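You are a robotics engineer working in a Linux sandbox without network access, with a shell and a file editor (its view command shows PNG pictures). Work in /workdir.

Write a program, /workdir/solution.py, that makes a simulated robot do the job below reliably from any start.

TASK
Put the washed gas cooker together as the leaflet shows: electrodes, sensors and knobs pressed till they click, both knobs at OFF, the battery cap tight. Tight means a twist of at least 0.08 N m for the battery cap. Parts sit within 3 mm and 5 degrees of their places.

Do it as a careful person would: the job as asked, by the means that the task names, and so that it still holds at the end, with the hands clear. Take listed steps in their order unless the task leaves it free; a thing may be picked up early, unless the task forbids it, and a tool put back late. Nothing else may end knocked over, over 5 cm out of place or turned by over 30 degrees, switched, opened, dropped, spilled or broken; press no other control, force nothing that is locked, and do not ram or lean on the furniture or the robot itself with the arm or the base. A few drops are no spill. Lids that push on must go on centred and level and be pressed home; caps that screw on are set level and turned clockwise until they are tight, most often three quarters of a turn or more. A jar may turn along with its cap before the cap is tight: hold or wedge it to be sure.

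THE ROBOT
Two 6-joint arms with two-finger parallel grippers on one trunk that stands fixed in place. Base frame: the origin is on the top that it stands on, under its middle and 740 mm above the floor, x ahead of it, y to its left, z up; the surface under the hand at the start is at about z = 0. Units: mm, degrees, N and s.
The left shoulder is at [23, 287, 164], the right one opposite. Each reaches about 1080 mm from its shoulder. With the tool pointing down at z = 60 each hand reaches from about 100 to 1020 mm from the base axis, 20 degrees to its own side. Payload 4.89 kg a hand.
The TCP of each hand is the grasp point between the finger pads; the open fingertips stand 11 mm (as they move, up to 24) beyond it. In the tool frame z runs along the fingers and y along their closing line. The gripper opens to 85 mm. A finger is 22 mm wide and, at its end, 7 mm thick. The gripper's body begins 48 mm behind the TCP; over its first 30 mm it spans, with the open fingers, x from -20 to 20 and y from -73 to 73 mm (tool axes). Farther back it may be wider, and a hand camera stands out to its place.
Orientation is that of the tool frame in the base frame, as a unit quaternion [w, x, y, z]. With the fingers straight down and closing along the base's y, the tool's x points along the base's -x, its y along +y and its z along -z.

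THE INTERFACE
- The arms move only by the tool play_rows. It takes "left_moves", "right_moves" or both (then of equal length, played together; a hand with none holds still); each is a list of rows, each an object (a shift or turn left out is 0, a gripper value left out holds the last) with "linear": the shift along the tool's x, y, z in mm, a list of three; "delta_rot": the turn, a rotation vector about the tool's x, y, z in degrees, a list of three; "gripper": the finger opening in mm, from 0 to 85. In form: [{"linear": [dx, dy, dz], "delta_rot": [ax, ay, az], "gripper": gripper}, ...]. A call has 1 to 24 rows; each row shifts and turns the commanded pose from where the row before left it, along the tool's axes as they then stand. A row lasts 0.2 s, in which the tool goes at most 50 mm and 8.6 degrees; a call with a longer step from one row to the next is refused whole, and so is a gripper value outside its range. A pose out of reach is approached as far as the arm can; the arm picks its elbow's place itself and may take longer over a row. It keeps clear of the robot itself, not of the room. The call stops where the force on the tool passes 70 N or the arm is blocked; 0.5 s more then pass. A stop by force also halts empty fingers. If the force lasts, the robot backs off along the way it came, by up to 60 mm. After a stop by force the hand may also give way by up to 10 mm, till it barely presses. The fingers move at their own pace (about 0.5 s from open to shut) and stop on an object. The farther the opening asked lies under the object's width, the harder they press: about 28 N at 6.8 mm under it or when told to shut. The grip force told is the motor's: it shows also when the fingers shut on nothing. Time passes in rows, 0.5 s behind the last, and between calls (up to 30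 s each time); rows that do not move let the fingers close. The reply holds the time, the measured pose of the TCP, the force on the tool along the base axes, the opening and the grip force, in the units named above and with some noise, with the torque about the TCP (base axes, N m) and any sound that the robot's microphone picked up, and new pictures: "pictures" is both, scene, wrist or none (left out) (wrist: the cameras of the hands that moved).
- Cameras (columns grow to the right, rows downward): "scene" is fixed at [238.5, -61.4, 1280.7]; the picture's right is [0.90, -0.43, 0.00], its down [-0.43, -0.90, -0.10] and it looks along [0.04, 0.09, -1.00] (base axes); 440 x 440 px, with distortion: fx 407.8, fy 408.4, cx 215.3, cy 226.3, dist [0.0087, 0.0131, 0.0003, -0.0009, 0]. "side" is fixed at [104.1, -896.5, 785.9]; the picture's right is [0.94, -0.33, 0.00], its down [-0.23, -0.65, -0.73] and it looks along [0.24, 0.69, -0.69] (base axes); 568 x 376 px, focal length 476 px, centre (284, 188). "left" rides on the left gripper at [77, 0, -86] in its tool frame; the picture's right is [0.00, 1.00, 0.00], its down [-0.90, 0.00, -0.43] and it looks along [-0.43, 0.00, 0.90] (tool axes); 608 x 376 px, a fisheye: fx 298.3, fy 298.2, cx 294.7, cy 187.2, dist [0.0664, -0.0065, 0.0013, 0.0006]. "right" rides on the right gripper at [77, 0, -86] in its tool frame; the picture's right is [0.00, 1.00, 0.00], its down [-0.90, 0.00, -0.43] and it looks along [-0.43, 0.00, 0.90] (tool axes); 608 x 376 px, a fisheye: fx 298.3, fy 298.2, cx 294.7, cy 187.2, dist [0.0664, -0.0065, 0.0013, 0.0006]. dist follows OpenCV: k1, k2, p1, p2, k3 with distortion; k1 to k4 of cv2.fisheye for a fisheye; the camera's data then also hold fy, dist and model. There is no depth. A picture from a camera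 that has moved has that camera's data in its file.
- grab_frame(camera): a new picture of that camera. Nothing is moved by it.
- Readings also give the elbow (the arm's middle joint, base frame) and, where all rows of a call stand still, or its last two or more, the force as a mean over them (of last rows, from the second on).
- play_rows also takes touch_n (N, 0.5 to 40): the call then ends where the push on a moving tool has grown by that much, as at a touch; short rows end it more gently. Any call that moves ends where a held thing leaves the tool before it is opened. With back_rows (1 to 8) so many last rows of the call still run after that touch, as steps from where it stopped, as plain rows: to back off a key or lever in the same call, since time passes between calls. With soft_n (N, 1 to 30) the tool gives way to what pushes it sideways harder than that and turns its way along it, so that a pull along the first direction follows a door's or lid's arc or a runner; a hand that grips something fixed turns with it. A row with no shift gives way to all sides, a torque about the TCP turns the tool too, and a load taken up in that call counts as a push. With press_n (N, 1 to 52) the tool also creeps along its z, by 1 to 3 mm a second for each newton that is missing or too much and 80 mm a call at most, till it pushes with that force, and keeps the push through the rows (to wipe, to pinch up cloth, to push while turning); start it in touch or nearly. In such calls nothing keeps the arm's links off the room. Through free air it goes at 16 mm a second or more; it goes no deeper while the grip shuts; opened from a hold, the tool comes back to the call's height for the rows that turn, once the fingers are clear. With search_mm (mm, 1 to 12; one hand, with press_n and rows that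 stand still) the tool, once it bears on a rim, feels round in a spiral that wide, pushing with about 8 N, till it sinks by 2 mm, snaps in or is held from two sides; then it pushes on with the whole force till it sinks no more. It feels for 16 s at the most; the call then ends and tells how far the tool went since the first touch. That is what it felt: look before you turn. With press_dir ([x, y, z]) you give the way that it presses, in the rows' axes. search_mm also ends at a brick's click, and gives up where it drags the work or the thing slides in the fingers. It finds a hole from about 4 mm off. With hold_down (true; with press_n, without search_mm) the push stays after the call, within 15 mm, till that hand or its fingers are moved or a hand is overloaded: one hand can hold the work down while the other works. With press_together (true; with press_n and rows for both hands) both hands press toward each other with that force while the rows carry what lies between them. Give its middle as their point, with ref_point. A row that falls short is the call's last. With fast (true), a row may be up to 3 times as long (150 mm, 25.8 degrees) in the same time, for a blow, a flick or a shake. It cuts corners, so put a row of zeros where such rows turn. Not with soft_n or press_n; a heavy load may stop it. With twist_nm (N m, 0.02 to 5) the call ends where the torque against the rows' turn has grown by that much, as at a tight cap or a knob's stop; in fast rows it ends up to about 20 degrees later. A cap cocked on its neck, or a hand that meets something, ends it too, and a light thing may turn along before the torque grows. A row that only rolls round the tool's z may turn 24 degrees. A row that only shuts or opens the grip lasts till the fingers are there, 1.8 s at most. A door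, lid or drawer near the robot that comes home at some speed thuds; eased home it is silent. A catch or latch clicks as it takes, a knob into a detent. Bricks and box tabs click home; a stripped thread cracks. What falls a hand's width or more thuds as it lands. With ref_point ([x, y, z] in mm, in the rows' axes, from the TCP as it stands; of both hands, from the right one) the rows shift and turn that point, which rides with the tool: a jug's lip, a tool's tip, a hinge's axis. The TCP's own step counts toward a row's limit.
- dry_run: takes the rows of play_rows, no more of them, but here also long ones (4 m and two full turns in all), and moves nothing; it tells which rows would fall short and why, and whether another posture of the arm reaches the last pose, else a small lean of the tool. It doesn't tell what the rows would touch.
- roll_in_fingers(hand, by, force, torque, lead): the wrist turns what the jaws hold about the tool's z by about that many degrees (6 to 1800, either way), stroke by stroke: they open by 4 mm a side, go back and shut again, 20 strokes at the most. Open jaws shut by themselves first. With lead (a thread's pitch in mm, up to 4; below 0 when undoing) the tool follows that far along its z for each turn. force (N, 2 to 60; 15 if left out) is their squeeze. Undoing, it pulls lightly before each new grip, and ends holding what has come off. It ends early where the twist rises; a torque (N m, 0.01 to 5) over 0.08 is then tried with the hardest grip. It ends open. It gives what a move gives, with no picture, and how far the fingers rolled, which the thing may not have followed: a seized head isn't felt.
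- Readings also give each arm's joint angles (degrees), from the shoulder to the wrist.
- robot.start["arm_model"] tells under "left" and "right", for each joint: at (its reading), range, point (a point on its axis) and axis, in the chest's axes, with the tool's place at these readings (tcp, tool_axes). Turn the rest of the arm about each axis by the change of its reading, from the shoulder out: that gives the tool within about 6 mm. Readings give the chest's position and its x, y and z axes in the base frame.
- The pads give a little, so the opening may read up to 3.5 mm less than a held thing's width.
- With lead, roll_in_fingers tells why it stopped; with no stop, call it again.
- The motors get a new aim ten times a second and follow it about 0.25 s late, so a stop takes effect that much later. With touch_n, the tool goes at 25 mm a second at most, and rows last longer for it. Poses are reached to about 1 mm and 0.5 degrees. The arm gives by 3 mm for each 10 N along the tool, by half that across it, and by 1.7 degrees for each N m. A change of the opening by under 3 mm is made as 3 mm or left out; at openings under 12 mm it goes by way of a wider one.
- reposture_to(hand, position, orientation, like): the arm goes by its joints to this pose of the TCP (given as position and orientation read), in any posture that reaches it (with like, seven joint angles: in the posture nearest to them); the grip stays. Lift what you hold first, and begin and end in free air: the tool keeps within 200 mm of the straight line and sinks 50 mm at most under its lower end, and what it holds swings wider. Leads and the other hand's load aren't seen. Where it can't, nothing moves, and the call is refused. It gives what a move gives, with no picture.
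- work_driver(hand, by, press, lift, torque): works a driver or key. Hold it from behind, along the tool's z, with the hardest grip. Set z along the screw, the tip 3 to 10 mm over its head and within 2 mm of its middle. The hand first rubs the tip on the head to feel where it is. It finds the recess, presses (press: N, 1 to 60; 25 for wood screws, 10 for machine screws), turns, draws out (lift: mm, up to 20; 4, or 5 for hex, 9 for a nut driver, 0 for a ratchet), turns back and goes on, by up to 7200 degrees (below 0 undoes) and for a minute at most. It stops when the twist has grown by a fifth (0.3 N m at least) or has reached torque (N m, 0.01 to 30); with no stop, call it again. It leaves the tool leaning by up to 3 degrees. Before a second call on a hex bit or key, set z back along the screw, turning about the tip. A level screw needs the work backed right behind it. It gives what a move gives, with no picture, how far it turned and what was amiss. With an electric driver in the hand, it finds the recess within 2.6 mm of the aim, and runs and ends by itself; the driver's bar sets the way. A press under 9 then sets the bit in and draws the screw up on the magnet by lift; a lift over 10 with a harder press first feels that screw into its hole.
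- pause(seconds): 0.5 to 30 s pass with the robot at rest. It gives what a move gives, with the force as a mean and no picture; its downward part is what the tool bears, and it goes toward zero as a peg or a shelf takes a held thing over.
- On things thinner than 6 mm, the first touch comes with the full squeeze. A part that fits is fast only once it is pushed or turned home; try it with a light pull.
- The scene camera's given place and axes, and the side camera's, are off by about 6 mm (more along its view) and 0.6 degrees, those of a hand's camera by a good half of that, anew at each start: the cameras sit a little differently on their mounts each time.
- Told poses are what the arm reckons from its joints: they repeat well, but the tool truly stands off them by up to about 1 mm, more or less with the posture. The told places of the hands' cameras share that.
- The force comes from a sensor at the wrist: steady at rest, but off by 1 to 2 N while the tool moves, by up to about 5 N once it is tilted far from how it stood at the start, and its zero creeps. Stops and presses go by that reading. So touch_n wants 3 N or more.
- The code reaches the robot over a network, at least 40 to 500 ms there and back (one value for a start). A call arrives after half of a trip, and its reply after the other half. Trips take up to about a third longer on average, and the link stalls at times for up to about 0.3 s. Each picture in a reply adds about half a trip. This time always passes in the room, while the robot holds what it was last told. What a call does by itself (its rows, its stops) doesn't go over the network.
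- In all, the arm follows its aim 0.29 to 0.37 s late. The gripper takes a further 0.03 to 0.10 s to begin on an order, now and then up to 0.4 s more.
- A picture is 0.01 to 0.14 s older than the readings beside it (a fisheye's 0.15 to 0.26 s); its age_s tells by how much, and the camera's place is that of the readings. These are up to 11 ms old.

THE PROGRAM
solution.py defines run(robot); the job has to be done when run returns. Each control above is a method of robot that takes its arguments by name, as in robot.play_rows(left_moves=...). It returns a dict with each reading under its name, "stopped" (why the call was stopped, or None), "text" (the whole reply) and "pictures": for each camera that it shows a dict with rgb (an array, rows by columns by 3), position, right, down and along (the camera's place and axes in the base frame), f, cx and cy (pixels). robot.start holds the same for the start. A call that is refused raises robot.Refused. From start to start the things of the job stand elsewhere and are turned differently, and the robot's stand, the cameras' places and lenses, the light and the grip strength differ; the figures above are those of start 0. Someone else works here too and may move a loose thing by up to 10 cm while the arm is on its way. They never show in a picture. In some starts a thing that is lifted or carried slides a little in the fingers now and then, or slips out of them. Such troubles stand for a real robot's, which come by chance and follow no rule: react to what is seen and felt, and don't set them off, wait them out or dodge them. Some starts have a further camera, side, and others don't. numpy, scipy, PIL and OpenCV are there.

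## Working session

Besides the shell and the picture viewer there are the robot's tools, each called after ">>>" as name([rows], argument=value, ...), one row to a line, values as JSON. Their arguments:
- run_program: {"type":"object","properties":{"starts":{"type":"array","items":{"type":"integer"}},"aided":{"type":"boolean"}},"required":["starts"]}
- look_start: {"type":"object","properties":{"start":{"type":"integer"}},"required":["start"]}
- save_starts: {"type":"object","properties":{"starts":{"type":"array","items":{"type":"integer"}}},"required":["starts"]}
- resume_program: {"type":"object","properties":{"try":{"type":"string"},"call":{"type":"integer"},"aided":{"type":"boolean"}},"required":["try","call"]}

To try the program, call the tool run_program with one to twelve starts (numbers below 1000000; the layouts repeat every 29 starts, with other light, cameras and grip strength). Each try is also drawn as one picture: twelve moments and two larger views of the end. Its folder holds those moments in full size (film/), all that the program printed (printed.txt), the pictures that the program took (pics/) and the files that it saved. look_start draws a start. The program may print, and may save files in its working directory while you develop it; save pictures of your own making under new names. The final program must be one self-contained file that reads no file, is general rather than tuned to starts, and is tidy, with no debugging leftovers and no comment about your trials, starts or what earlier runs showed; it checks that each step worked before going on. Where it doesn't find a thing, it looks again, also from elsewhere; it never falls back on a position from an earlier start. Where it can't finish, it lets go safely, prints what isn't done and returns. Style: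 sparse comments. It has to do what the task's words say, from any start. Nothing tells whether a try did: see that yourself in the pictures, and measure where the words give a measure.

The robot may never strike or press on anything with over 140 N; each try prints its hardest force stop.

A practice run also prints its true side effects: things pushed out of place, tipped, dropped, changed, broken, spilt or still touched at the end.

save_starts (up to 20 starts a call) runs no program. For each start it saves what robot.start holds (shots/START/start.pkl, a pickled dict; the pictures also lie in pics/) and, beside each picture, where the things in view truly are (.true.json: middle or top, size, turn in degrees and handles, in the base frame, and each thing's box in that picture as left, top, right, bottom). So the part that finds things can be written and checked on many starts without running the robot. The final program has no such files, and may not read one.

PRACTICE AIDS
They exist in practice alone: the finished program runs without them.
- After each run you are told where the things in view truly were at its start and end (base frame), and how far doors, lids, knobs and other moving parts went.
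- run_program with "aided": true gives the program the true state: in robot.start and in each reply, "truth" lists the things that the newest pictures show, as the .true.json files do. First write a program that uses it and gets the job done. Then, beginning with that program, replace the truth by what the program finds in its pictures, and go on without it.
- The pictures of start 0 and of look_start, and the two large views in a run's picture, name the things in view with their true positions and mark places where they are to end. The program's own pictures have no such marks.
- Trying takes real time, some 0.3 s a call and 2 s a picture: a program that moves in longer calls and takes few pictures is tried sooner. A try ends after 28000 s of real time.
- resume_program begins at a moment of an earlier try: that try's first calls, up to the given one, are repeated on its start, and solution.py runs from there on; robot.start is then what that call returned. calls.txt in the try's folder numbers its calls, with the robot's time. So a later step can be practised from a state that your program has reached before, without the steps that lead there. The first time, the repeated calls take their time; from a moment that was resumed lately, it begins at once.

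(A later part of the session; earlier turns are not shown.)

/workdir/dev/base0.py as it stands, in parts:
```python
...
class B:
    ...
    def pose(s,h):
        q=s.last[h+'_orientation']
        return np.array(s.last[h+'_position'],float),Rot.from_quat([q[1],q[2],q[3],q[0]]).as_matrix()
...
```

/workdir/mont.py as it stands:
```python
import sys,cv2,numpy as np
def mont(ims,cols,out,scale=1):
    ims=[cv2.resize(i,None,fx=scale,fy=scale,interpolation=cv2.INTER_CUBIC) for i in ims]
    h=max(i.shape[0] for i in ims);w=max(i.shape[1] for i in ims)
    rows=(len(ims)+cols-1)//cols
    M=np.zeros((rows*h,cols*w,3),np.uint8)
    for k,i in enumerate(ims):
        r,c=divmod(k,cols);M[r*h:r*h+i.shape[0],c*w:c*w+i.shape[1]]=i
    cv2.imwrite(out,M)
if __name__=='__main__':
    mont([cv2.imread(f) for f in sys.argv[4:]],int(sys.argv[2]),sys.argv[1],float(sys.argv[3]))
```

View /workdir/v/b.png

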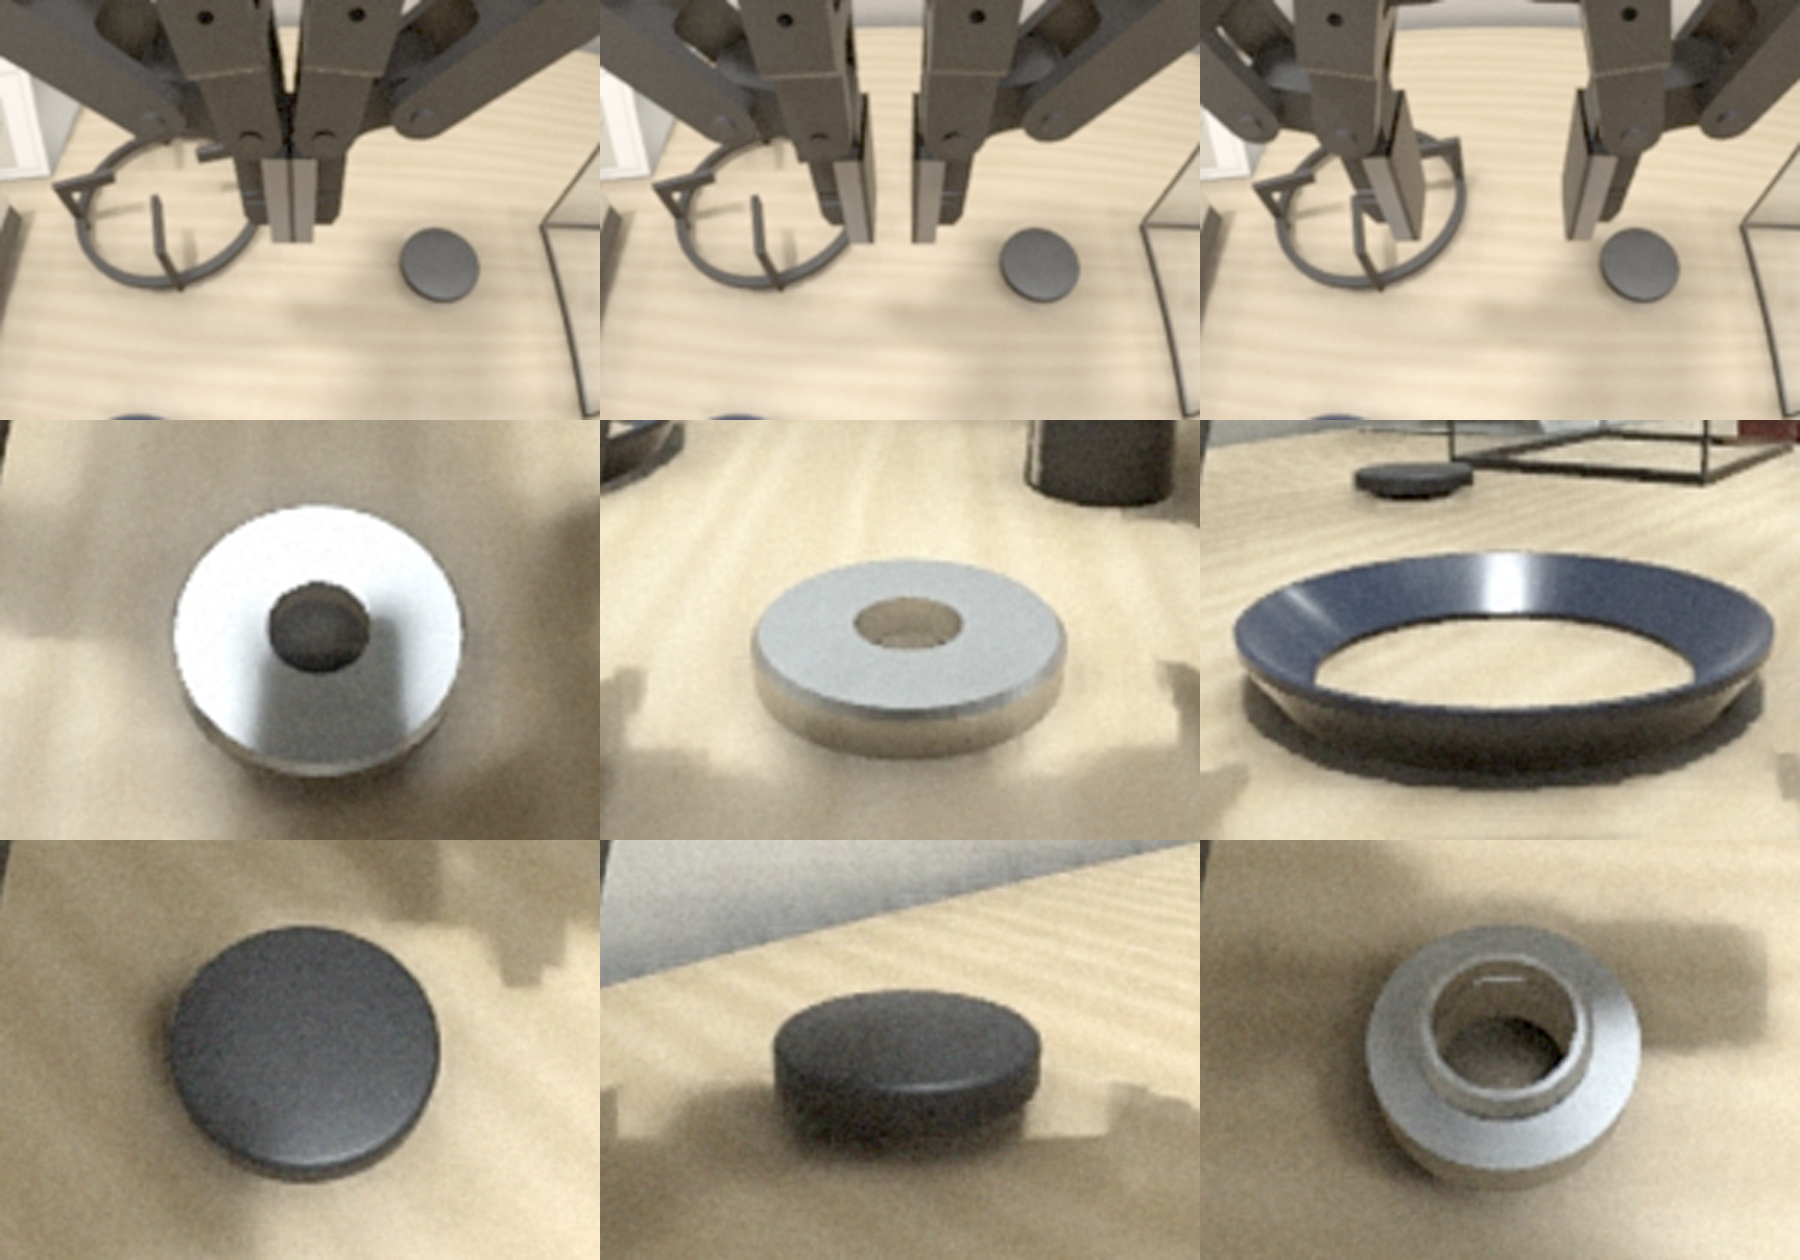

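```bash
cd /workdir; mkdir -p src; cat > src/a_geom.py <<'E'
"""Puts the washed gas cooker together, step by step as its leaflet shows. Units: mm, degrees, N."""
import itertools
from dataclasses import dataclass, field

import cv2
import numpy as np
from scipy.spatial.transform import Rotation

X, Y, Z = np.eye(3)


class Trouble(Exception):
    """A step did not work out."""


# ---------------------------------------------------------------- frames

def frame(position=(0, 0, 0), rotvec=(0, 0, 0)):
    T = np.eye(4)
    T[:3, :3] = cv2.Rodrigues(np.radians(np.asarray(rotvec, float)))[0]
    T[:3, 3] = position
    return T


def shift(x=0, y=0, z=0):
    return frame((x, y, z))


def turn(axis, angle):
    return frame(rotvec=axis * angle)


def upright(x, y, z=0, yaw=0):
    return frame((x, y, z), Z * yaw)


def inverse(T):
    out = np.eye(4)
    out[:3, :3] = T[:3, :3].T
    out[:3, 3] = -T[:3, :3].T @ T[:3, 3]
    return out


def apply(T, points):
    return np.asarray(points, float) @ T[:3, :3].T + T[:3, 3]


def rotvec_of(T):
    return Rotation.from_matrix(T[:3, :3]).as_rotvec(degrees=True)


def heading_of(vector):
    return np.degrees(np.arctan2(vector[1], vector[0]))


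def tilt_of(T):
    return np.degrees(np.arccos(np.clip(T[2, 2], -1, 1)))


def wrap(angle, period=360):
    return (angle + period / 2) % period - period / 2


def norm(v, axis=-1):
    return np.linalg.norm(v, axis=axis)


def gap(A, B):
    """Distance and angle between two poses."""
    D = inverse(A) @ B
    return norm(D[:3, 3]), norm(rotvec_of(D))


def between(A, B, share, turn_share=None):
    D = inverse(A) @ B
    return A @ frame(D[:3, 3] * share, rotvec_of(D) * (share if turn_share is None else turn_share))


def line(A, B, step, angle=6):
    far, turned = gap(A, B)
    n = int(max(1, np.ceil(far / step), np.ceil(turned / angle)))
    return [between(A, B, (i + 1) / n) for i in range(n)]


def compass(angles):
    a = np.radians(np.asarray(angles, float))
    return np.stack([np.cos(a), np.sin(a), 0 * a], -1)


DOWN = turn(Y, 180)
E
cat > src/b_arm.py <<'E'


# ---------------------------------------------------------------- the arms and the room round them

CAMERA_IN_HAND = np.array([77., 0, -86])


def fingertip(width):
    """How far the fingertips stand beyond the TCP."""
    return np.sqrt(57.15 ** 2 - (width / 2 - 5) ** 2) - 32.9


def hand_balls(width):
    """The hand as balls (x, y, z, radius) in the tool frame."""
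    tip, half = fingertip(width), width / 2
    balls = [(0, 0, -105, 45), (86, 0, -103, 31), (55, 0, -125, 24)]
    for s in (-1, 1):
        balls += [(0, s * 22, -70, 26), (0, s * 50, -62, 24), (0, s * (half / 2 + 30), tip / 2 - 52, 22),
                  (0, s * (half + 15), tip - 48, 20), (0, s * (half + 8), tip - 27, 9),
                  (0, s * (half + 8), tip - 13, 6)]
        balls += [(x, s * (half + y), tip - z, 0.5) for x in (-11, -5.5, 0, 5.5, 11)
                  for y, z in ((0, 0), (7, 0), (0, 11), (7, 11), (3.5, 24))]
    return np.array(balls, float)


class Arm:
    """Kinematics of one arm, elbow up. The left arm is the mirror image of the right one."""
    SHOULDER, UPPER, FORE, SIDE, WRIST, TOOL = 138, 425, 392.2, 134, 100, 242

    def __init__(self, model, chest):
        self.base = np.array(model['point'][0]) + chest
        self.mirror = np.array([1, np.sign(model['axis'][0][2]), 1])
        self.low, self.high = np.delete(np.array(model['range']), 2, 0).T + [[4], [-4]]
        self.low[[2, 4]], self.high[4] = (12, 22), 158
        self.column = np.array([[*self.base[:2], z, r] for z, r in ((10, 77), (60, 66), (115, 63), (175, 63))])

    def _links(self, Q):
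        a = np.radians(np.atleast_2d(Q)).T[:, :, None]
        zero = 0 * a[0]
        ahead = np.hstack([np.cos(a[0]), np.sin(a[0]), zero])
        side = np.hstack([-np.sin(a[0]), np.cos(a[0]), zero])
        upper, fore, wrist, under = (np.sin(t) * ahead + np.cos(t) * Z for t in (
            a[1], a[1] + a[2], a[1] + a[2] - a[3] + np.pi / 2, a[1] + a[2] - a[3] + np.pi))
        z = np.sin(a[4]) * under + np.cos(a[4]) * side
        x = -np.cos(a[5]) * wrist + np.sin(a[5]) * np.cross(z, -wrist)
        side, upper, fore, wrist, x, z = (v * self.mirror for v in (side, upper, fore, wrist, x, z))
        T = np.tile(np.eye(4), (len(x), 1, 1))
        T[:, :3, :3] = np.stack([x, np.cross(z, x), z], -1)
        T[:, :3, 3] = (self.base + self.UPPER * upper + self.FORE * fore + self.SIDE * side
                       + self.WRIST * wrist + self.TOOL * z)
        return T, side, upper, fore, wrist, z

    def tool(self, q):
        return self._links(q)[0][0]

    def joints(self, T):
        """The joint angles for a tool pose, or None."""
        x, z = T[:3, 0] * self.mirror, T[:3, 2] * self.mirror
        v = (T[:3, 3] - self.base) * self.mirror - self.TOOL * z
        reach = np.hypot(v[0], v[1])
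        if reach < self.SIDE + 45:
            return None
        q0 = np.arctan2(v[1], v[0]) - np.arcsin(self.SIDE / reach)
        ahead, side = np.array([np.cos(q0), np.sin(q0), 0]), np.array([-np.sin(q0), np.cos(q0), 0])
        pitch = np.arctan2(-z @ ahead, -z[2])
        wrist = np.cos(pitch) * ahead - np.sin(pitch) * Z
        u, w = v @ ahead - self.WRIST * np.cos(pitch), v[2] + self.WRIST * np.sin(pitch)
        cos_elbow = (u * u + w * w - self.UPPER ** 2 - self.FORE ** 2) / (2 * self.UPPER * self.FORE)
        if abs(cos_elbow) >= 1:
            return None
        q2 = np.arccos(cos_elbow)
        q1 = np.arctan2(u, w) - np.arctan2(self.FORE * np.sin(q2), self.UPPER + self.FORE * cos_elbow)
        q = np.degrees([q0, q1, q2, q1 + q2 - pitch, np.arccos(np.clip(z @ side, -1, 1)),
                        np.arctan2(x @ np.cross(z, -wrist), -x @ wrist)])
        q[0] = wrap(q[0])
        return q if np.all((q > self.low) & (q < self.high)) else None

    def balls(self, Q, tool_balls):
        """Balls of the upper arm, of the forearm and wrist, and of the hand, for each row of Q."""
        T, side, upper, fore, wrist, z = self._links(Q)
        elbow = self.base + self.UPPER * upper
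        bend = elbow + self.FORE * fore
        cross = bend + self.SIDE * side + self.WRIST * wrist
        near = [(self.base + 70 * side, 62), (self.base + self.SHOULDER * side, 68)]
        near += [(self.base + self.SHOULDER * side + t * upper, 56) for t in np.arange(60, 400, 60)]
        near += [(elbow + t * side, r) for t, r in ((self.SHOULDER, 68), (70, 62), (7, 64))]
        far = [(elbow + 7 * side + t * fore, 44) for t in np.arange(70, 380, 50)]
        far += [(bend + t * side, 50) for t in (0, 60, self.SIDE)]
        far += [(cross + t * wrist, 46) for t in (-118, -50)] + [(cross + t * z, 46) for t in (-18, 30, 85)]
        groups = [np.stack([np.column_stack([p, np.full(len(p), r)]) for p, r in g], 1) for g in (near, far)]
        hand = np.repeat(tool_balls[None], len(T), 0)
        hand[..., :3] = np.einsum('nij,kj->nki', T[:, :3, :3], tool_balls[:, :3]) + T[:, None, :3, 3]
        return groups + [hand]


def ball_gap(a, b):
    """Smallest gap between two sets of balls, for each leading index."""
    d = norm(a[..., :, None, :3] - b[..., None, :, :3]) - a[..., :, None, 3] - b[..., None, :, 3]
    return d.min((-1, -2))


def solid_gap(*outside):
    outside = np.stack(np.broadcast_arrays(*outside))
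    return norm(np.maximum(outside, 0), 0) + np.minimum(outside.max(0), 0)


@dataclass
class Room:
    """Obstacles: posts (x, y, radius, top), balls, and convex blocks given as planes (normal, offset)."""
    posts: np.ndarray
    blocks: list
    balls: np.ndarray

    def clearance(self, balls):
        p, r = balls[..., :3], balls[..., 3]
        d = p[..., 2] - r
        for planes in self.blocks:
            d = np.minimum(d, (p @ planes[:, :3].T - planes[:, 3]).max(-1) - r)
        radial = norm(p[..., None, :2] - self.posts[:, :2]) - self.posts[:, 2]
        d = np.minimum(d, solid_gap(radial, p[..., None, 2] - self.posts[:, 3]).min(-1) - r)
        return np.minimum(d.min(-1), ball_gap(balls, self.balls) - 6)


def block(T, *planes):
    """A convex obstacle from planes (normal, point) given in the frame T."""
    normals = [T[:3, :3] @ n / norm(n) for n, _ in planes]
    return np.array([[*n, n @ apply(T, p)] for n, (_, p) in zip(normals, planes)])


def box(T, low, high):
    return block(T, *[(a, high) for a in (X, Y, Z)], *[(-a, low) for a in (X, Y)])


def arm_clearance(arm, Q, tool_balls, room):
    """How far the arm stays from the room and from itself, for each row of Q."""
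    near, far, hand = arm.balls(Q, tool_balls)
    own = np.concatenate([near[:, :8], np.repeat(arm.column[None], len(near), 0)], 1)
    links = np.concatenate([near, far], 1)
    links[..., 3] += 8
    return np.min([room.clearance(links), room.clearance(hand), ball_gap(hand, own) - 4,
                   ball_gap(far[:, 5:], own), ball_gap(hand[:, 1:3], far[:, :9]) - 4], 0)


def joint_path(stations, step=3.0):
    out = [stations[0]]
    for a, b in zip(stations, stations[1:]):
        n = int(np.ceil(np.abs((b - a) * [1.5, 1.2, 1, 0.7, 0.7, 0.45]).max() / step + 1e-6))
        out += [a + (b - a) * (i + 1) / n for i in range(n)]
    return np.array(out)


def plan_path(arm, start, goal, clearance, rng):
    """Joint-space stations from start to goal that keep clear, or None."""
    ends = clearance(np.array([start, goal]))

    def free(stations, margin):
        Q = joint_path(stations)
        allowed = np.minimum(margin, np.minimum(*(end - 1 + 1.5 * np.abs(Q - q).max(1)
                                                  for end, q in zip(ends, (start, goal)))))
        return np.all(clearance(Q) >= allowed)

    def lifted(q, height):
        T = arm.tool(q)
        top = arm.joints(shift(z=max(0, height - T[2, 3])) @ T)
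        return q if top is None else top

    for margin, height in itertools.product((22, 10), (0, 170, 230, 300, 380)):
        stations = [start, lifted(start, height), lifted(goal, height), goal]
        if free(stations, margin):
            return stations
    trees = [[[start]], [[goal]]]
    for i in range(500):
        mine, other = trees[i % 2], trees[1 - i % 2]
        aim = start + (goal - start) * rng.uniform() + rng.normal(0, [30, 25, 20, 30, 15, 40])
        aim = np.clip(aim, arm.low, arm.high)
        trail = min(mine, key=lambda t: norm(t[-1] - aim))
        aim = trail[-1] + (aim - trail[-1]) * min(1, 35 / norm(aim - trail[-1]))
        if arm.joints(arm.tool(aim)) is None or not free([trail[-1], aim], 10):
            continue
        mine.append(trail + [aim])
        back = min(other, key=lambda t: norm(t[-1] - aim))
        if free([aim, back[-1]], 10):
            stations = (mine[-1] + back[::-1])[::1 - 2 * (i % 2)]
            for k in range(len(stations) - 2, 0, -1):
                if free([stations[k - 1], stations[k + 1]], 10):
                    del stations[k]
            return stations
    return None
E
cat > dev/load.py <<'E'
import glob,pickle,json,sys,os,cv2,numpy as np
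sys.path.insert(0,'/workdir')
from mont import mont
for _f in sorted(glob.glob('/workdir/src/*.py')): exec(compile(open(_f).read(),_f,'exec'))
def pk(f): return pickle.load(open(f,'rb'))
def bgr(a): return np.ascontiguousarray(a[...,::-1])
E
cat > dev/t_fk.py <<'E'
exec(open('/workdir/dev/load.py').read())
S=pk('shots/0/start.pkl')
for l in pk('runs/004_start0/log.pkl')[::3]:
    h=l[1];a=Arm(S['arm_model'][h],np.array(S['chest position']))
    q=np.delete(l[3][h+'_joint angles'],2);T=a.tool(q);o=l[3][h+'_orientation']
    M=np.eye(4);M[:3,:3]=Rotation.from_quat(np.roll(o,-1)).as_matrix();M[:3,3]=l[3][h+'_position']
    j=a.joints(M)
    print(h,np.round(gap(T,M),2),None if j is None else np.round(j-q,1),q)
E
python3 dev/t_fk.py
```

```text
right [0.37 0.04] [ 0.  -0.1  0.   0.   0.   0. ] [ -5.    7.5 113.3 120.9  90.2  -5. ]
right [0.75 0.12] [ 0.1 -0.   0.  -0.   0.1  0.1] [-31.6   3.3 142.3 156.7  51.7 -72.8]
right [0.37 0.08] [-0.1 -0.  -0.  -0.1 -0.1 -0.1] [ -9.2 -14.7 145.6 130.5  89.8  -9.2]
right [0.42 0.07] [ 0.1 -0.1  0.1  0.  -0.   0.1] [-55.5 -38.8 157.  118.3  90.1  34.6]
right [0.68 0.19] [ 0.2  0.   0.  -0.   0.1  0.3] [-54.8 -53.7 137.   83.4  89.8  54.6]
right [0.81 0.08] [ 0.1 -0.1  0.1 -0.   0.1  0.1] [-52.6 -53.8 137.2  83.6  90.2  80. ]
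right [0.42 0.06] None [-26.3 -34.2 144.9  87.7  80.8 174.9]
left [0.68 0.12] [-0.  -0.1  0.1  0.1 -0.   0. ] [ 30.1  12.6 134.8 182.9 108.4  24.1]
left [0.44 0.09] [-0.1 -0.   0.  -0.  -0.  -0.1] [16.3 27.1 84.3 86.9 83.2 14.6]
left [0.93 0.13] [-0.  -0.1 -0.  -0.  -0.   0.1] [ 37.   29.4  84.  113.5  90.   37. ]
left [1.12 0.07] [-0.1 -0.   0.1  0.   0.  -0.1] [ 44.6  21.1  99.3 120.3  90.   44.8]
left [0.55 0.09] [ 0.  -0.1 -0.  -0.   0.1 -0. ] [ 29.   16.2 129.  169.1  53.9 -53. ]
left [0.58 0.14] [-0.  -0.1  0.1  0.  -0.1 -0. ] [29.4 21.4 96.5 95.5 77.5 27. ]
```

```bash
cd /workdir; cat > src/c_view.py <<'E'


# ---------------------------------------------------------------- pictures

def sample(image, uv):
    flat = np.asarray(uv, np.float32).reshape(-1, 1, 2) if np.ndim(uv) != 3 else uv.astype(np.float32)
    return cv2.remap(image, flat, None, cv2.INTER_LINEAR).reshape(np.shape(uv)[:-1] + image.shape[2:])


def hue_of(rgb):
    """Redness and yellowness as log ratios: shadows hardly change them."""
    logs = np.log(rgb + 10)
    return logs[..., :2] - logs[..., 1:]


class View:
    """A picture with its camera. The mount is a small correction of the camera's told pose."""

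    def __init__(self, picture, mount=np.zeros(6), tool=None):
        self.rgb = picture['rgb'].astype(np.float32)
        self.told = np.eye(4)
        self.told[:3] = np.column_stack([picture[k] for k in ('right', 'down', 'along', 'position')])
        self.focal = np.array([picture['f'], picture.get('fy', picture['f'])])
        self.centre = np.array([picture['cx'], picture['cy']])
        self.fisheye = picture.get('model') == 'fisheye'
        self.dist = np.array(picture.get('dist', np.zeros(5)), float)
        self.tool = tool
        self.free = np.zeros(self.rgb.shape[:2], np.uint8)
        self.free[4:-4, 4:-4] = 1
        self.remount(mount)

    def remount(self, mount):
        self.pose = self.told @ frame(mount[:3], mount[3:])
        self.eye = self.pose[:3, 3]

    def project(self, points):
        x, y, z = np.moveaxis((points - self.eye) @ self.pose[:3, :3], -1, 0)
        k, r = self.dist, np.hypot(x, y) + 1e-9
        angle = np.minimum(np.arctan2(r, z), 1.4 if self.fisheye else 1.1)
        if self.fisheye:
            s = angle * np.polyval([*k[::-1], 1], angle ** 2) / r
            a, b = x * s, y * s
        else:
            a, b, r2 = x * np.tan(angle) / r, y * np.tan(angle) / r, np.tan(angle) ** 2
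            s = np.polyval([k[4], k[1], k[0], 1], r2)
            a, b = (a * s + 2 * k[2] * a * b + k[3] * (r2 + 2 * a * a),
                    b * s + 2 * k[3] * a * b + k[2] * (r2 + 2 * b * b))
        return np.stack([a, b], -1) * self.focal + self.centre

    def shows(self, points):
        return sample(self.free * np.float32(1), self.project(points)) > 0.99

    def hide_balls(self, balls):
        for ball, uv in zip(balls, self.project(balls[:, :3])):
            v = ball[:3] - self.eye
            if v @ self.pose[:3, 2] > 0 and norm(v) > 1.3 * ball[3]:
                a = np.cross(v, self.pose[:3, 1] + 1e-3)
                rim = compass(np.arange(0, 360, 30))[:, :2] @ [a / norm(a), np.cross(v, a) / norm(v) / norm(a)]
                self.hide(ball[:3] + rim * ball[3] * 1.08)

    def hide(self, points):
        cv2.fillConvexPoly(self.free, cv2.convexHull(self.project(points).round().astype(np.int32)), 0)

    def hide_fingers(self, width):
        tip, half = fingertip(width), width / 2
        for s in (-1, 1):
            pad = [(x, y, z) for x in (-12, 12) for y in (half - 1, half + 8.5) for z in (tip + 1, tip - 38)]
            back = [(x, y, z) for x in (-8, 8) for y in (half + 6, half + 16) for z in (tip - 5, tip - 38)]
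            links = [(x, y, z) for x in (-21, 21) for y, z in (
                (half - 1, tip - 37), (half + 36, tip - 37), (78, -62), (60, -90), (2, -90), (2, -55))]
            for corners in (pad, back, links):
                self.hide(apply(self.tool, np.array(corners) * [1, s, 1]))


# ---------------------------------------------------------------- fitting shapes to the edges in pictures

def circle(radius, z, centre=(0, 0), count=None):
    """Edge points with their tangents, as rows of six."""
    out = compass(np.linspace(0, 360, count or int(np.clip(radius * 3, 20, 96)), endpoint=False))
    return np.hstack([out * radius + [*centre, z], np.cross(Z, out)])


def segment(a, b, pitch=3.0):
    a, b = np.array(a, float), np.array(b, float)
    n = int(max(2, norm(b - a) / pitch))
    return np.hstack([a + np.outer((np.arange(n) + 0.5) / n, b - a), np.tile((b - a) / norm(b - a), (n, 1))])


def contour(rims, eye, centre=(0, 0), hole=False):
    """The outline that a stack of circles (radius, z), or a hole through them, shows to an eye above."""
    count = int(np.clip(rims[0][0] * 3, 20, 96))
    circles = np.array([circle(r, z, centre, count) for r, z in rims])
    sight = circles[..., :3] - eye
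    reach = (sight / -sight[..., 2:] * np.cross(circles[..., 3:], Z)).sum(-1)
    return circles[np.argmin(reach, 0) if hole else np.argmax(reach, 0), np.arange(count)]


def seek_edges(view, points, tangents, span):
    """Looks across each expected edge; gives pixel, normal, offset of the edge found, and a weight."""
    uv = view.project(points)
    along = view.project(points + 0.5 * tangents) - uv
    along /= norm(along)[:, None] + 1e-9
    normal = along[:, ::-1] * [1, -1]
    steps = np.arange(-span - 1.5, span + 1.6, 0.5)
    lines = uv[:, None] + steps[:, None] * normal[:, None]
    profile = sum(sample(view.rgb, lines + t * along[:, None]) for t in (-1, 0, 1)) / 3
    change = profile[:, 4:] - profile[:, :-4]
    level = profile.mean((1, 2))[:, None] + 40
    slope = np.sqrt((change ** 2).mean(-1) + 3 * change.var(-1)) / level
    steps = steps[2:-2]
    peak = (slope[:, 1:-1] >= slope[:, 2:]) & (slope[:, 1:-1] >= slope[:, :-2])
    merit = peak * slope[:, 1:-1] ** 0.7 * np.exp(-0.8 * (steps[1:-1] / span) ** 2)
    i, rows = merit.argmax(1) + 1, np.arange(len(uv))
    a, b, c = slope[rows, i - 1], slope[rows, i], slope[rows, i + 1]
    offset = steps[i] + 0.25 * np.clip((c - a) / (2 * b - a - c + 1e-6), -1, 1)
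    seen = sample(view.free * np.float32(1), uv) > 0.99
    seen &= sample(view.free * np.float32(1), uv + offset[:, None] * normal) > 0.99
    return uv, normal, offset, seen * (merit.max(1) > 0) * b ** 2 / (b ** 2 + 0.06 ** 2), seen


def fit(views, edges, pose_of, start, loose, spans=(5, 3, 2, 1.5, 1.5), prepare=None):
    """Fits parameters so that edges(eye), placed at pose_of(x), meet the edges in the pictures.

    Gives the parameters, the share of the visible edges that were met, and the share that was visible."""
    start, loose = np.array(start, float), np.array(loose, float)
    x = start.copy()

    def pixels(x, shapes):
        if prepare:
            prepare(x)
        return np.vstack([v.project(apply(pose_of(x), s[:, :3])) for v, s in zip(views, shapes)])

    for span in spans:
        T = pose_of(x)
        shapes = [edges(apply(inverse(T), v.eye)) for v in views]
        found = [seek_edges(v, apply(T, s[:, :3]), s[:, 3:] @ T[:3, :3].T, span) for v, s in zip(views, shapes)]
        uv, normal, offset, weight, seen = (np.concatenate(f) for f in zip(*found))
        J = np.stack([((pixels(x + d, shapes) - uv) * normal).sum(1) / 0.05 for d in np.eye(len(x)) * 0.05], 1)
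        step, prior = np.zeros(len(x)), (0.7 / loose) ** 2
        for scale in (1, 0.5, 0.3, 0.3):
            w = weight / (1 + ((offset - J @ step) / (scale * span)) ** 2) ** 2
            step = np.linalg.solve(J.T * w @ J + np.diag(prior), J.T * w @ offset + prior * (start - x))
        x = x + step
        pixels(x, shapes)
    met = weight * (np.abs(offset - J @ step) < 1)
    return x, met.sum() / max(seen.sum(), 1), seen.mean()
E
cat >> dev/load.py <<'E'
def tool_of(rd,h):
    M=np.eye(4);M[:3,:3]=Rotation.from_quat(np.roll(rd[h+'_orientation'],-1)).as_matrix();M[:3,3]=rd[h+'_position'];return M
def oldview(l,mount=np.zeros(6)):
    v=View(l[2],mount,tool_of(l[3],l[1]));v.hide_fingers(l[3][l[1]+'_width']);return v
def overlay(v,T,E,scale=3,half=None,centre=None,g=0.8,mask=False):
    uv=v.project(apply(T,E[:,:3]))
    im=v.rgb.copy()
    if mask: im[v.free==0]=im[v.free==0]*.6+[0,0,90]
    c=np.round(uv.mean(0) if centre is None else v.project(np.array(centre,float))).astype(int)
    if half:
        hx,hy=half if isinstance(half,tuple) else (half,half)
        im=cv2.copyMakeBorder(im,400,400,400,400,0);c=np.clip(c,0,[607,375]);im=im[c[1]+400-hy:c[1]+400+hy,c[0]+400-hx:c[0]+400+hx];uv=uv-c+[hx,hy]
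    im=(255*(im/max(1,im.max()))**g).astype(np.uint8)
    im=cv2.resize(bgr(im),None,fx=scale,fy=scale,interpolation=cv2.INTER_CUBIC)
    for p in uv: cv2.circle(im,tuple(np.round(((p+.5)*scale-.5)*8).astype(int).clip(-30000,30000)),8,(0,255,0),-1,cv2.LINE_AA,3)
    return cv2.rotate(im,cv2.ROTATE_180)
def freefit(views,model,P,names,spans=(5,3,2,1.5,1.5,1.5),mount=None):
    # model(P,eye_world)->world edges ; fit the named dims
    x=np.array([P[n] for n in names],float)
    def px(x):
        Q=dict(P);Q.update(zip(names,x));out=[]
        for v in views:
            if mount: v.remount(np.array([Q[mount+str(i)] for i in range(6)]))
            out.append(model(Q,v.eye))
        return out
    for span in spans:
        sh=px(x);f=[seek_edges(v,s[:,:3],s[:,3:],span) for v,s in zip(views,sh)]
        uv,n,off,w0,seen=(np.concatenate(a) for a in zip(*f))
        J=[]
        for d in np.eye(len(x))*.02:
            s2=px(x+d);J.append(((np.vstack([v.project(s[:,:3]) for v,s in zip(views,s2)])-uv)*n).sum(1)/.02)
        J=np.clip(np.array(J).T,-30,30);st=np.zeros(len(x))
        for sc in (1,.5,.3,.3):
            w=w0/(1+((off-J@st)/(sc*span))**2)**2
            st=np.linalg.solve(J.T*w@J+np.eye(len(x))*.3,J.T*w@off)
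        x=x+st
    px(x);P.update(zip(names,x));r=off-J@st
    print('met',round((w0*(abs(r)<1)).sum()/seen.sum(),2),'rms',round(np.sqrt((w*r*r).sum()/w.sum()),2),' '.join(f'{n}={P[n]:.2f}' for n in names))
def place(T,E): return np.hstack([apply(T,E[:,:3]),E[:,3:]@T[:3,:3].T])
def circ(r,z,c=(0,0),n=40): return circle(r,z,c,n)
def cont(rims,eye,c=(0,0),n=40,hole=False):
    circles=np.array([circle(r,z,c,n) for r,z in rims]);sight=circles[...,:3]-eye
    reach=(sight/-sight[...,2:]*np.cross(circles[...,3:],Z)).sum(-1)
    return circles[np.argmin(reach,0) if hole else np.argmax(reach,0),np.arange(n)]
def seg(a,b,n): 
    a,b=np.array(a,float),np.array(b,float);return np.hstack([a+np.outer((np.arange(n)+.5)/n,b-a),np.tile((b-a)/norm(b-a),(n,1))])
E
cat > dev/m_body.py <<'E'
exec(open('/workdir/dev/load.py').read())
A=pk('runs/003_start0/log.pkl');B=pk('runs/004_start0/log.pkl')
V=[oldview(l) for l in A[12:21]+B[20:]]
P=dict(x=446,y=11,yaw=-1,H=60,hx=130,hy=210,bx=40,by=105,dl=47,ds=39.5,dh=4,rx=-116,rr=3,cr=74,cR=8,ch=7,sl=39,ss=31.5,sh=14,sr=5.5,shole=2.5,shh=12,pr=10.5,ph=15,pr2=8,ph2=18,tx=-80,tr=10,th=7,tri=7.5,kr=8.5,kh=6,kr2=6.5,kh2=8,kx=-80)
for i in range(6):P['m%d'%i]=0
def model(P,eye,level=2):
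    T=upright(P['x'],P['y'],P['H'],P['yaw']);e=apply(inverse(T),eye);hx,hy=P['hx'],P['hy']
    E=[seg((hx,-hy,0),(hx,hy,0),60),seg((-hx,-hy,0),(-hx,hy,0),60),seg((-hx,hy,0),(hx,hy,0),40),seg((-hx,-hy,0),(hx,-hy,0),40)]
    for s,d,sr in((1,P['dl'],P['sl']),(-1,P['ds'],P['ss'])):
        c=np.array([P['bx'],s*P['by']])
        E+=[cont([(d,0),(d,P['dh'])],e,c,80),circ(P['rr'],0,(P['rx'],c[1]),20)]
        if level>1:
            E+=[cont([(P['cR'],0),(P['cR'],P['ch'])],e,c+u[:2]*P['cr'],24) for u in compass([0,90,180,270])]
            for u in compass([45,-45]):
                E+=[circ(P['sr'],P['sh'],c+u[:2]*sr,24),circ(P['shole'],P['shh'],c+u[:2]*sr,16)]
            E+=[circ(P['pr2'],P['ph2'],c,30),cont([(P['pr'],P['dh']),(P['pr'],P['ph'])],e,c,30),cont([(P['kr'],0),(P['kr'],P['kh'])],e,(P['kx'],c[1]),30)]
    if level>1:E+=[cont([(P['tr'],0),(P['tr'],P['th'])],e,(P['tx'],0),30),circ(P['tri'],P['th']-1.5,(P['tx'],0),30)]
    return place(T,np.vstack(E))
M=['m%d'%i for i in range(6)]
freefit(V,lambda P,e:model(P,e,1),P,['x','y','yaw']+M,(10,8,6,4,3),'m')
freefit(V,lambda P,e:model(P,e,1),P,['x','y','yaw','H','hx','hy','bx','by','dl','ds','dh','rx','rr']+M,(4,3,2,2),'m')
freefit(V,model,P,[k for k in P if k not in ['x','y','yaw','H','hx','hy','bx','by','dl','ds','dh','rx','rr']+M],(4,3,2,2,1.5),'m')
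freefit(V,model,P,list(P),(2,2,1.5,1.5),'m')
pickle.dump(P,open('dev/body.pkl','wb'))
T=upright(P['x'],P['y'],P['H'],P['yaw'])
mont([overlay(V[i],np.eye(4),model(P,V[i].eye),3,(105,75),apply(T,c)) for i,c in ((9,(45,105,0)),(10,(45,105,10)),(12,(45,105,10)),(17,(45,-105,10)),(20,(-80,-105,10)),(24,(-80,0,0)))]+[overlay(V[i],np.eye(4),model(P,V[i].eye),1,mask=True) for i in (2,5,7)],3,'v/a.png')
E
python3 dev/m_body.py
```

```text
met 0.6 rms 0.5 x=446.91 y=11.12 yaw=-1.00 m0=1.10 m1=-0.21 m2=0.44 m3=-0.26 m4=0.16 m5=0.32
met 0.87 rms 0.25 x=447.37 y=11.05 yaw=-0.99 H=61.44 hx=129.91 hy=209.69 bx=40.11 by=102.98 dl=45.91 ds=38.85 dh=4.51 rx=-116.35 rr=3.01 m0=1.46 m1=0.74 m2=-0.06 m3=-0.30 m4=0.10 m5=0.32
met 0.8 rms 0.24 cr=71.93 cR=8.23 ch=6.64 sl=38.46 ss=31.42 sh=15.51 sr=5.78 shole=2.51 shh=14.59 pr=9.99 ph=15.10 pr2=8.43 ph2=16.94 tx=-82.74 tr=9.45 th=8.21 tri=7.71 kr=8.36 kh=6.02 kr2=6.50 kh2=8.00 kx=-82.89
met 0.81 rms 0.24 x=447.38 y=11.05 yaw=-0.97 H=61.47 hx=129.93 hy=209.69 bx=40.11 by=102.96 dl=45.84 ds=38.82 dh=4.86 rx=-116.35 rr=3.01 cr=71.93 cR=8.23 ch=6.65 sl=38.47 ss=31.42 sh=15.51 sr=5.79 shole=2.49 shh=14.62 pr=10.02 ph=15.05 pr2=8.43 ph2=16.93 tx=-82.93 tr=10.00 th=8.10 tri=7.68 kr=8.36 kh=5.99 kr2=6.50 kh2=8.00 kx=-82.90 m0=1.46 m1=0.74 m2=-0.10 m3=-0.30 m4=0.10 m5=0.31
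```

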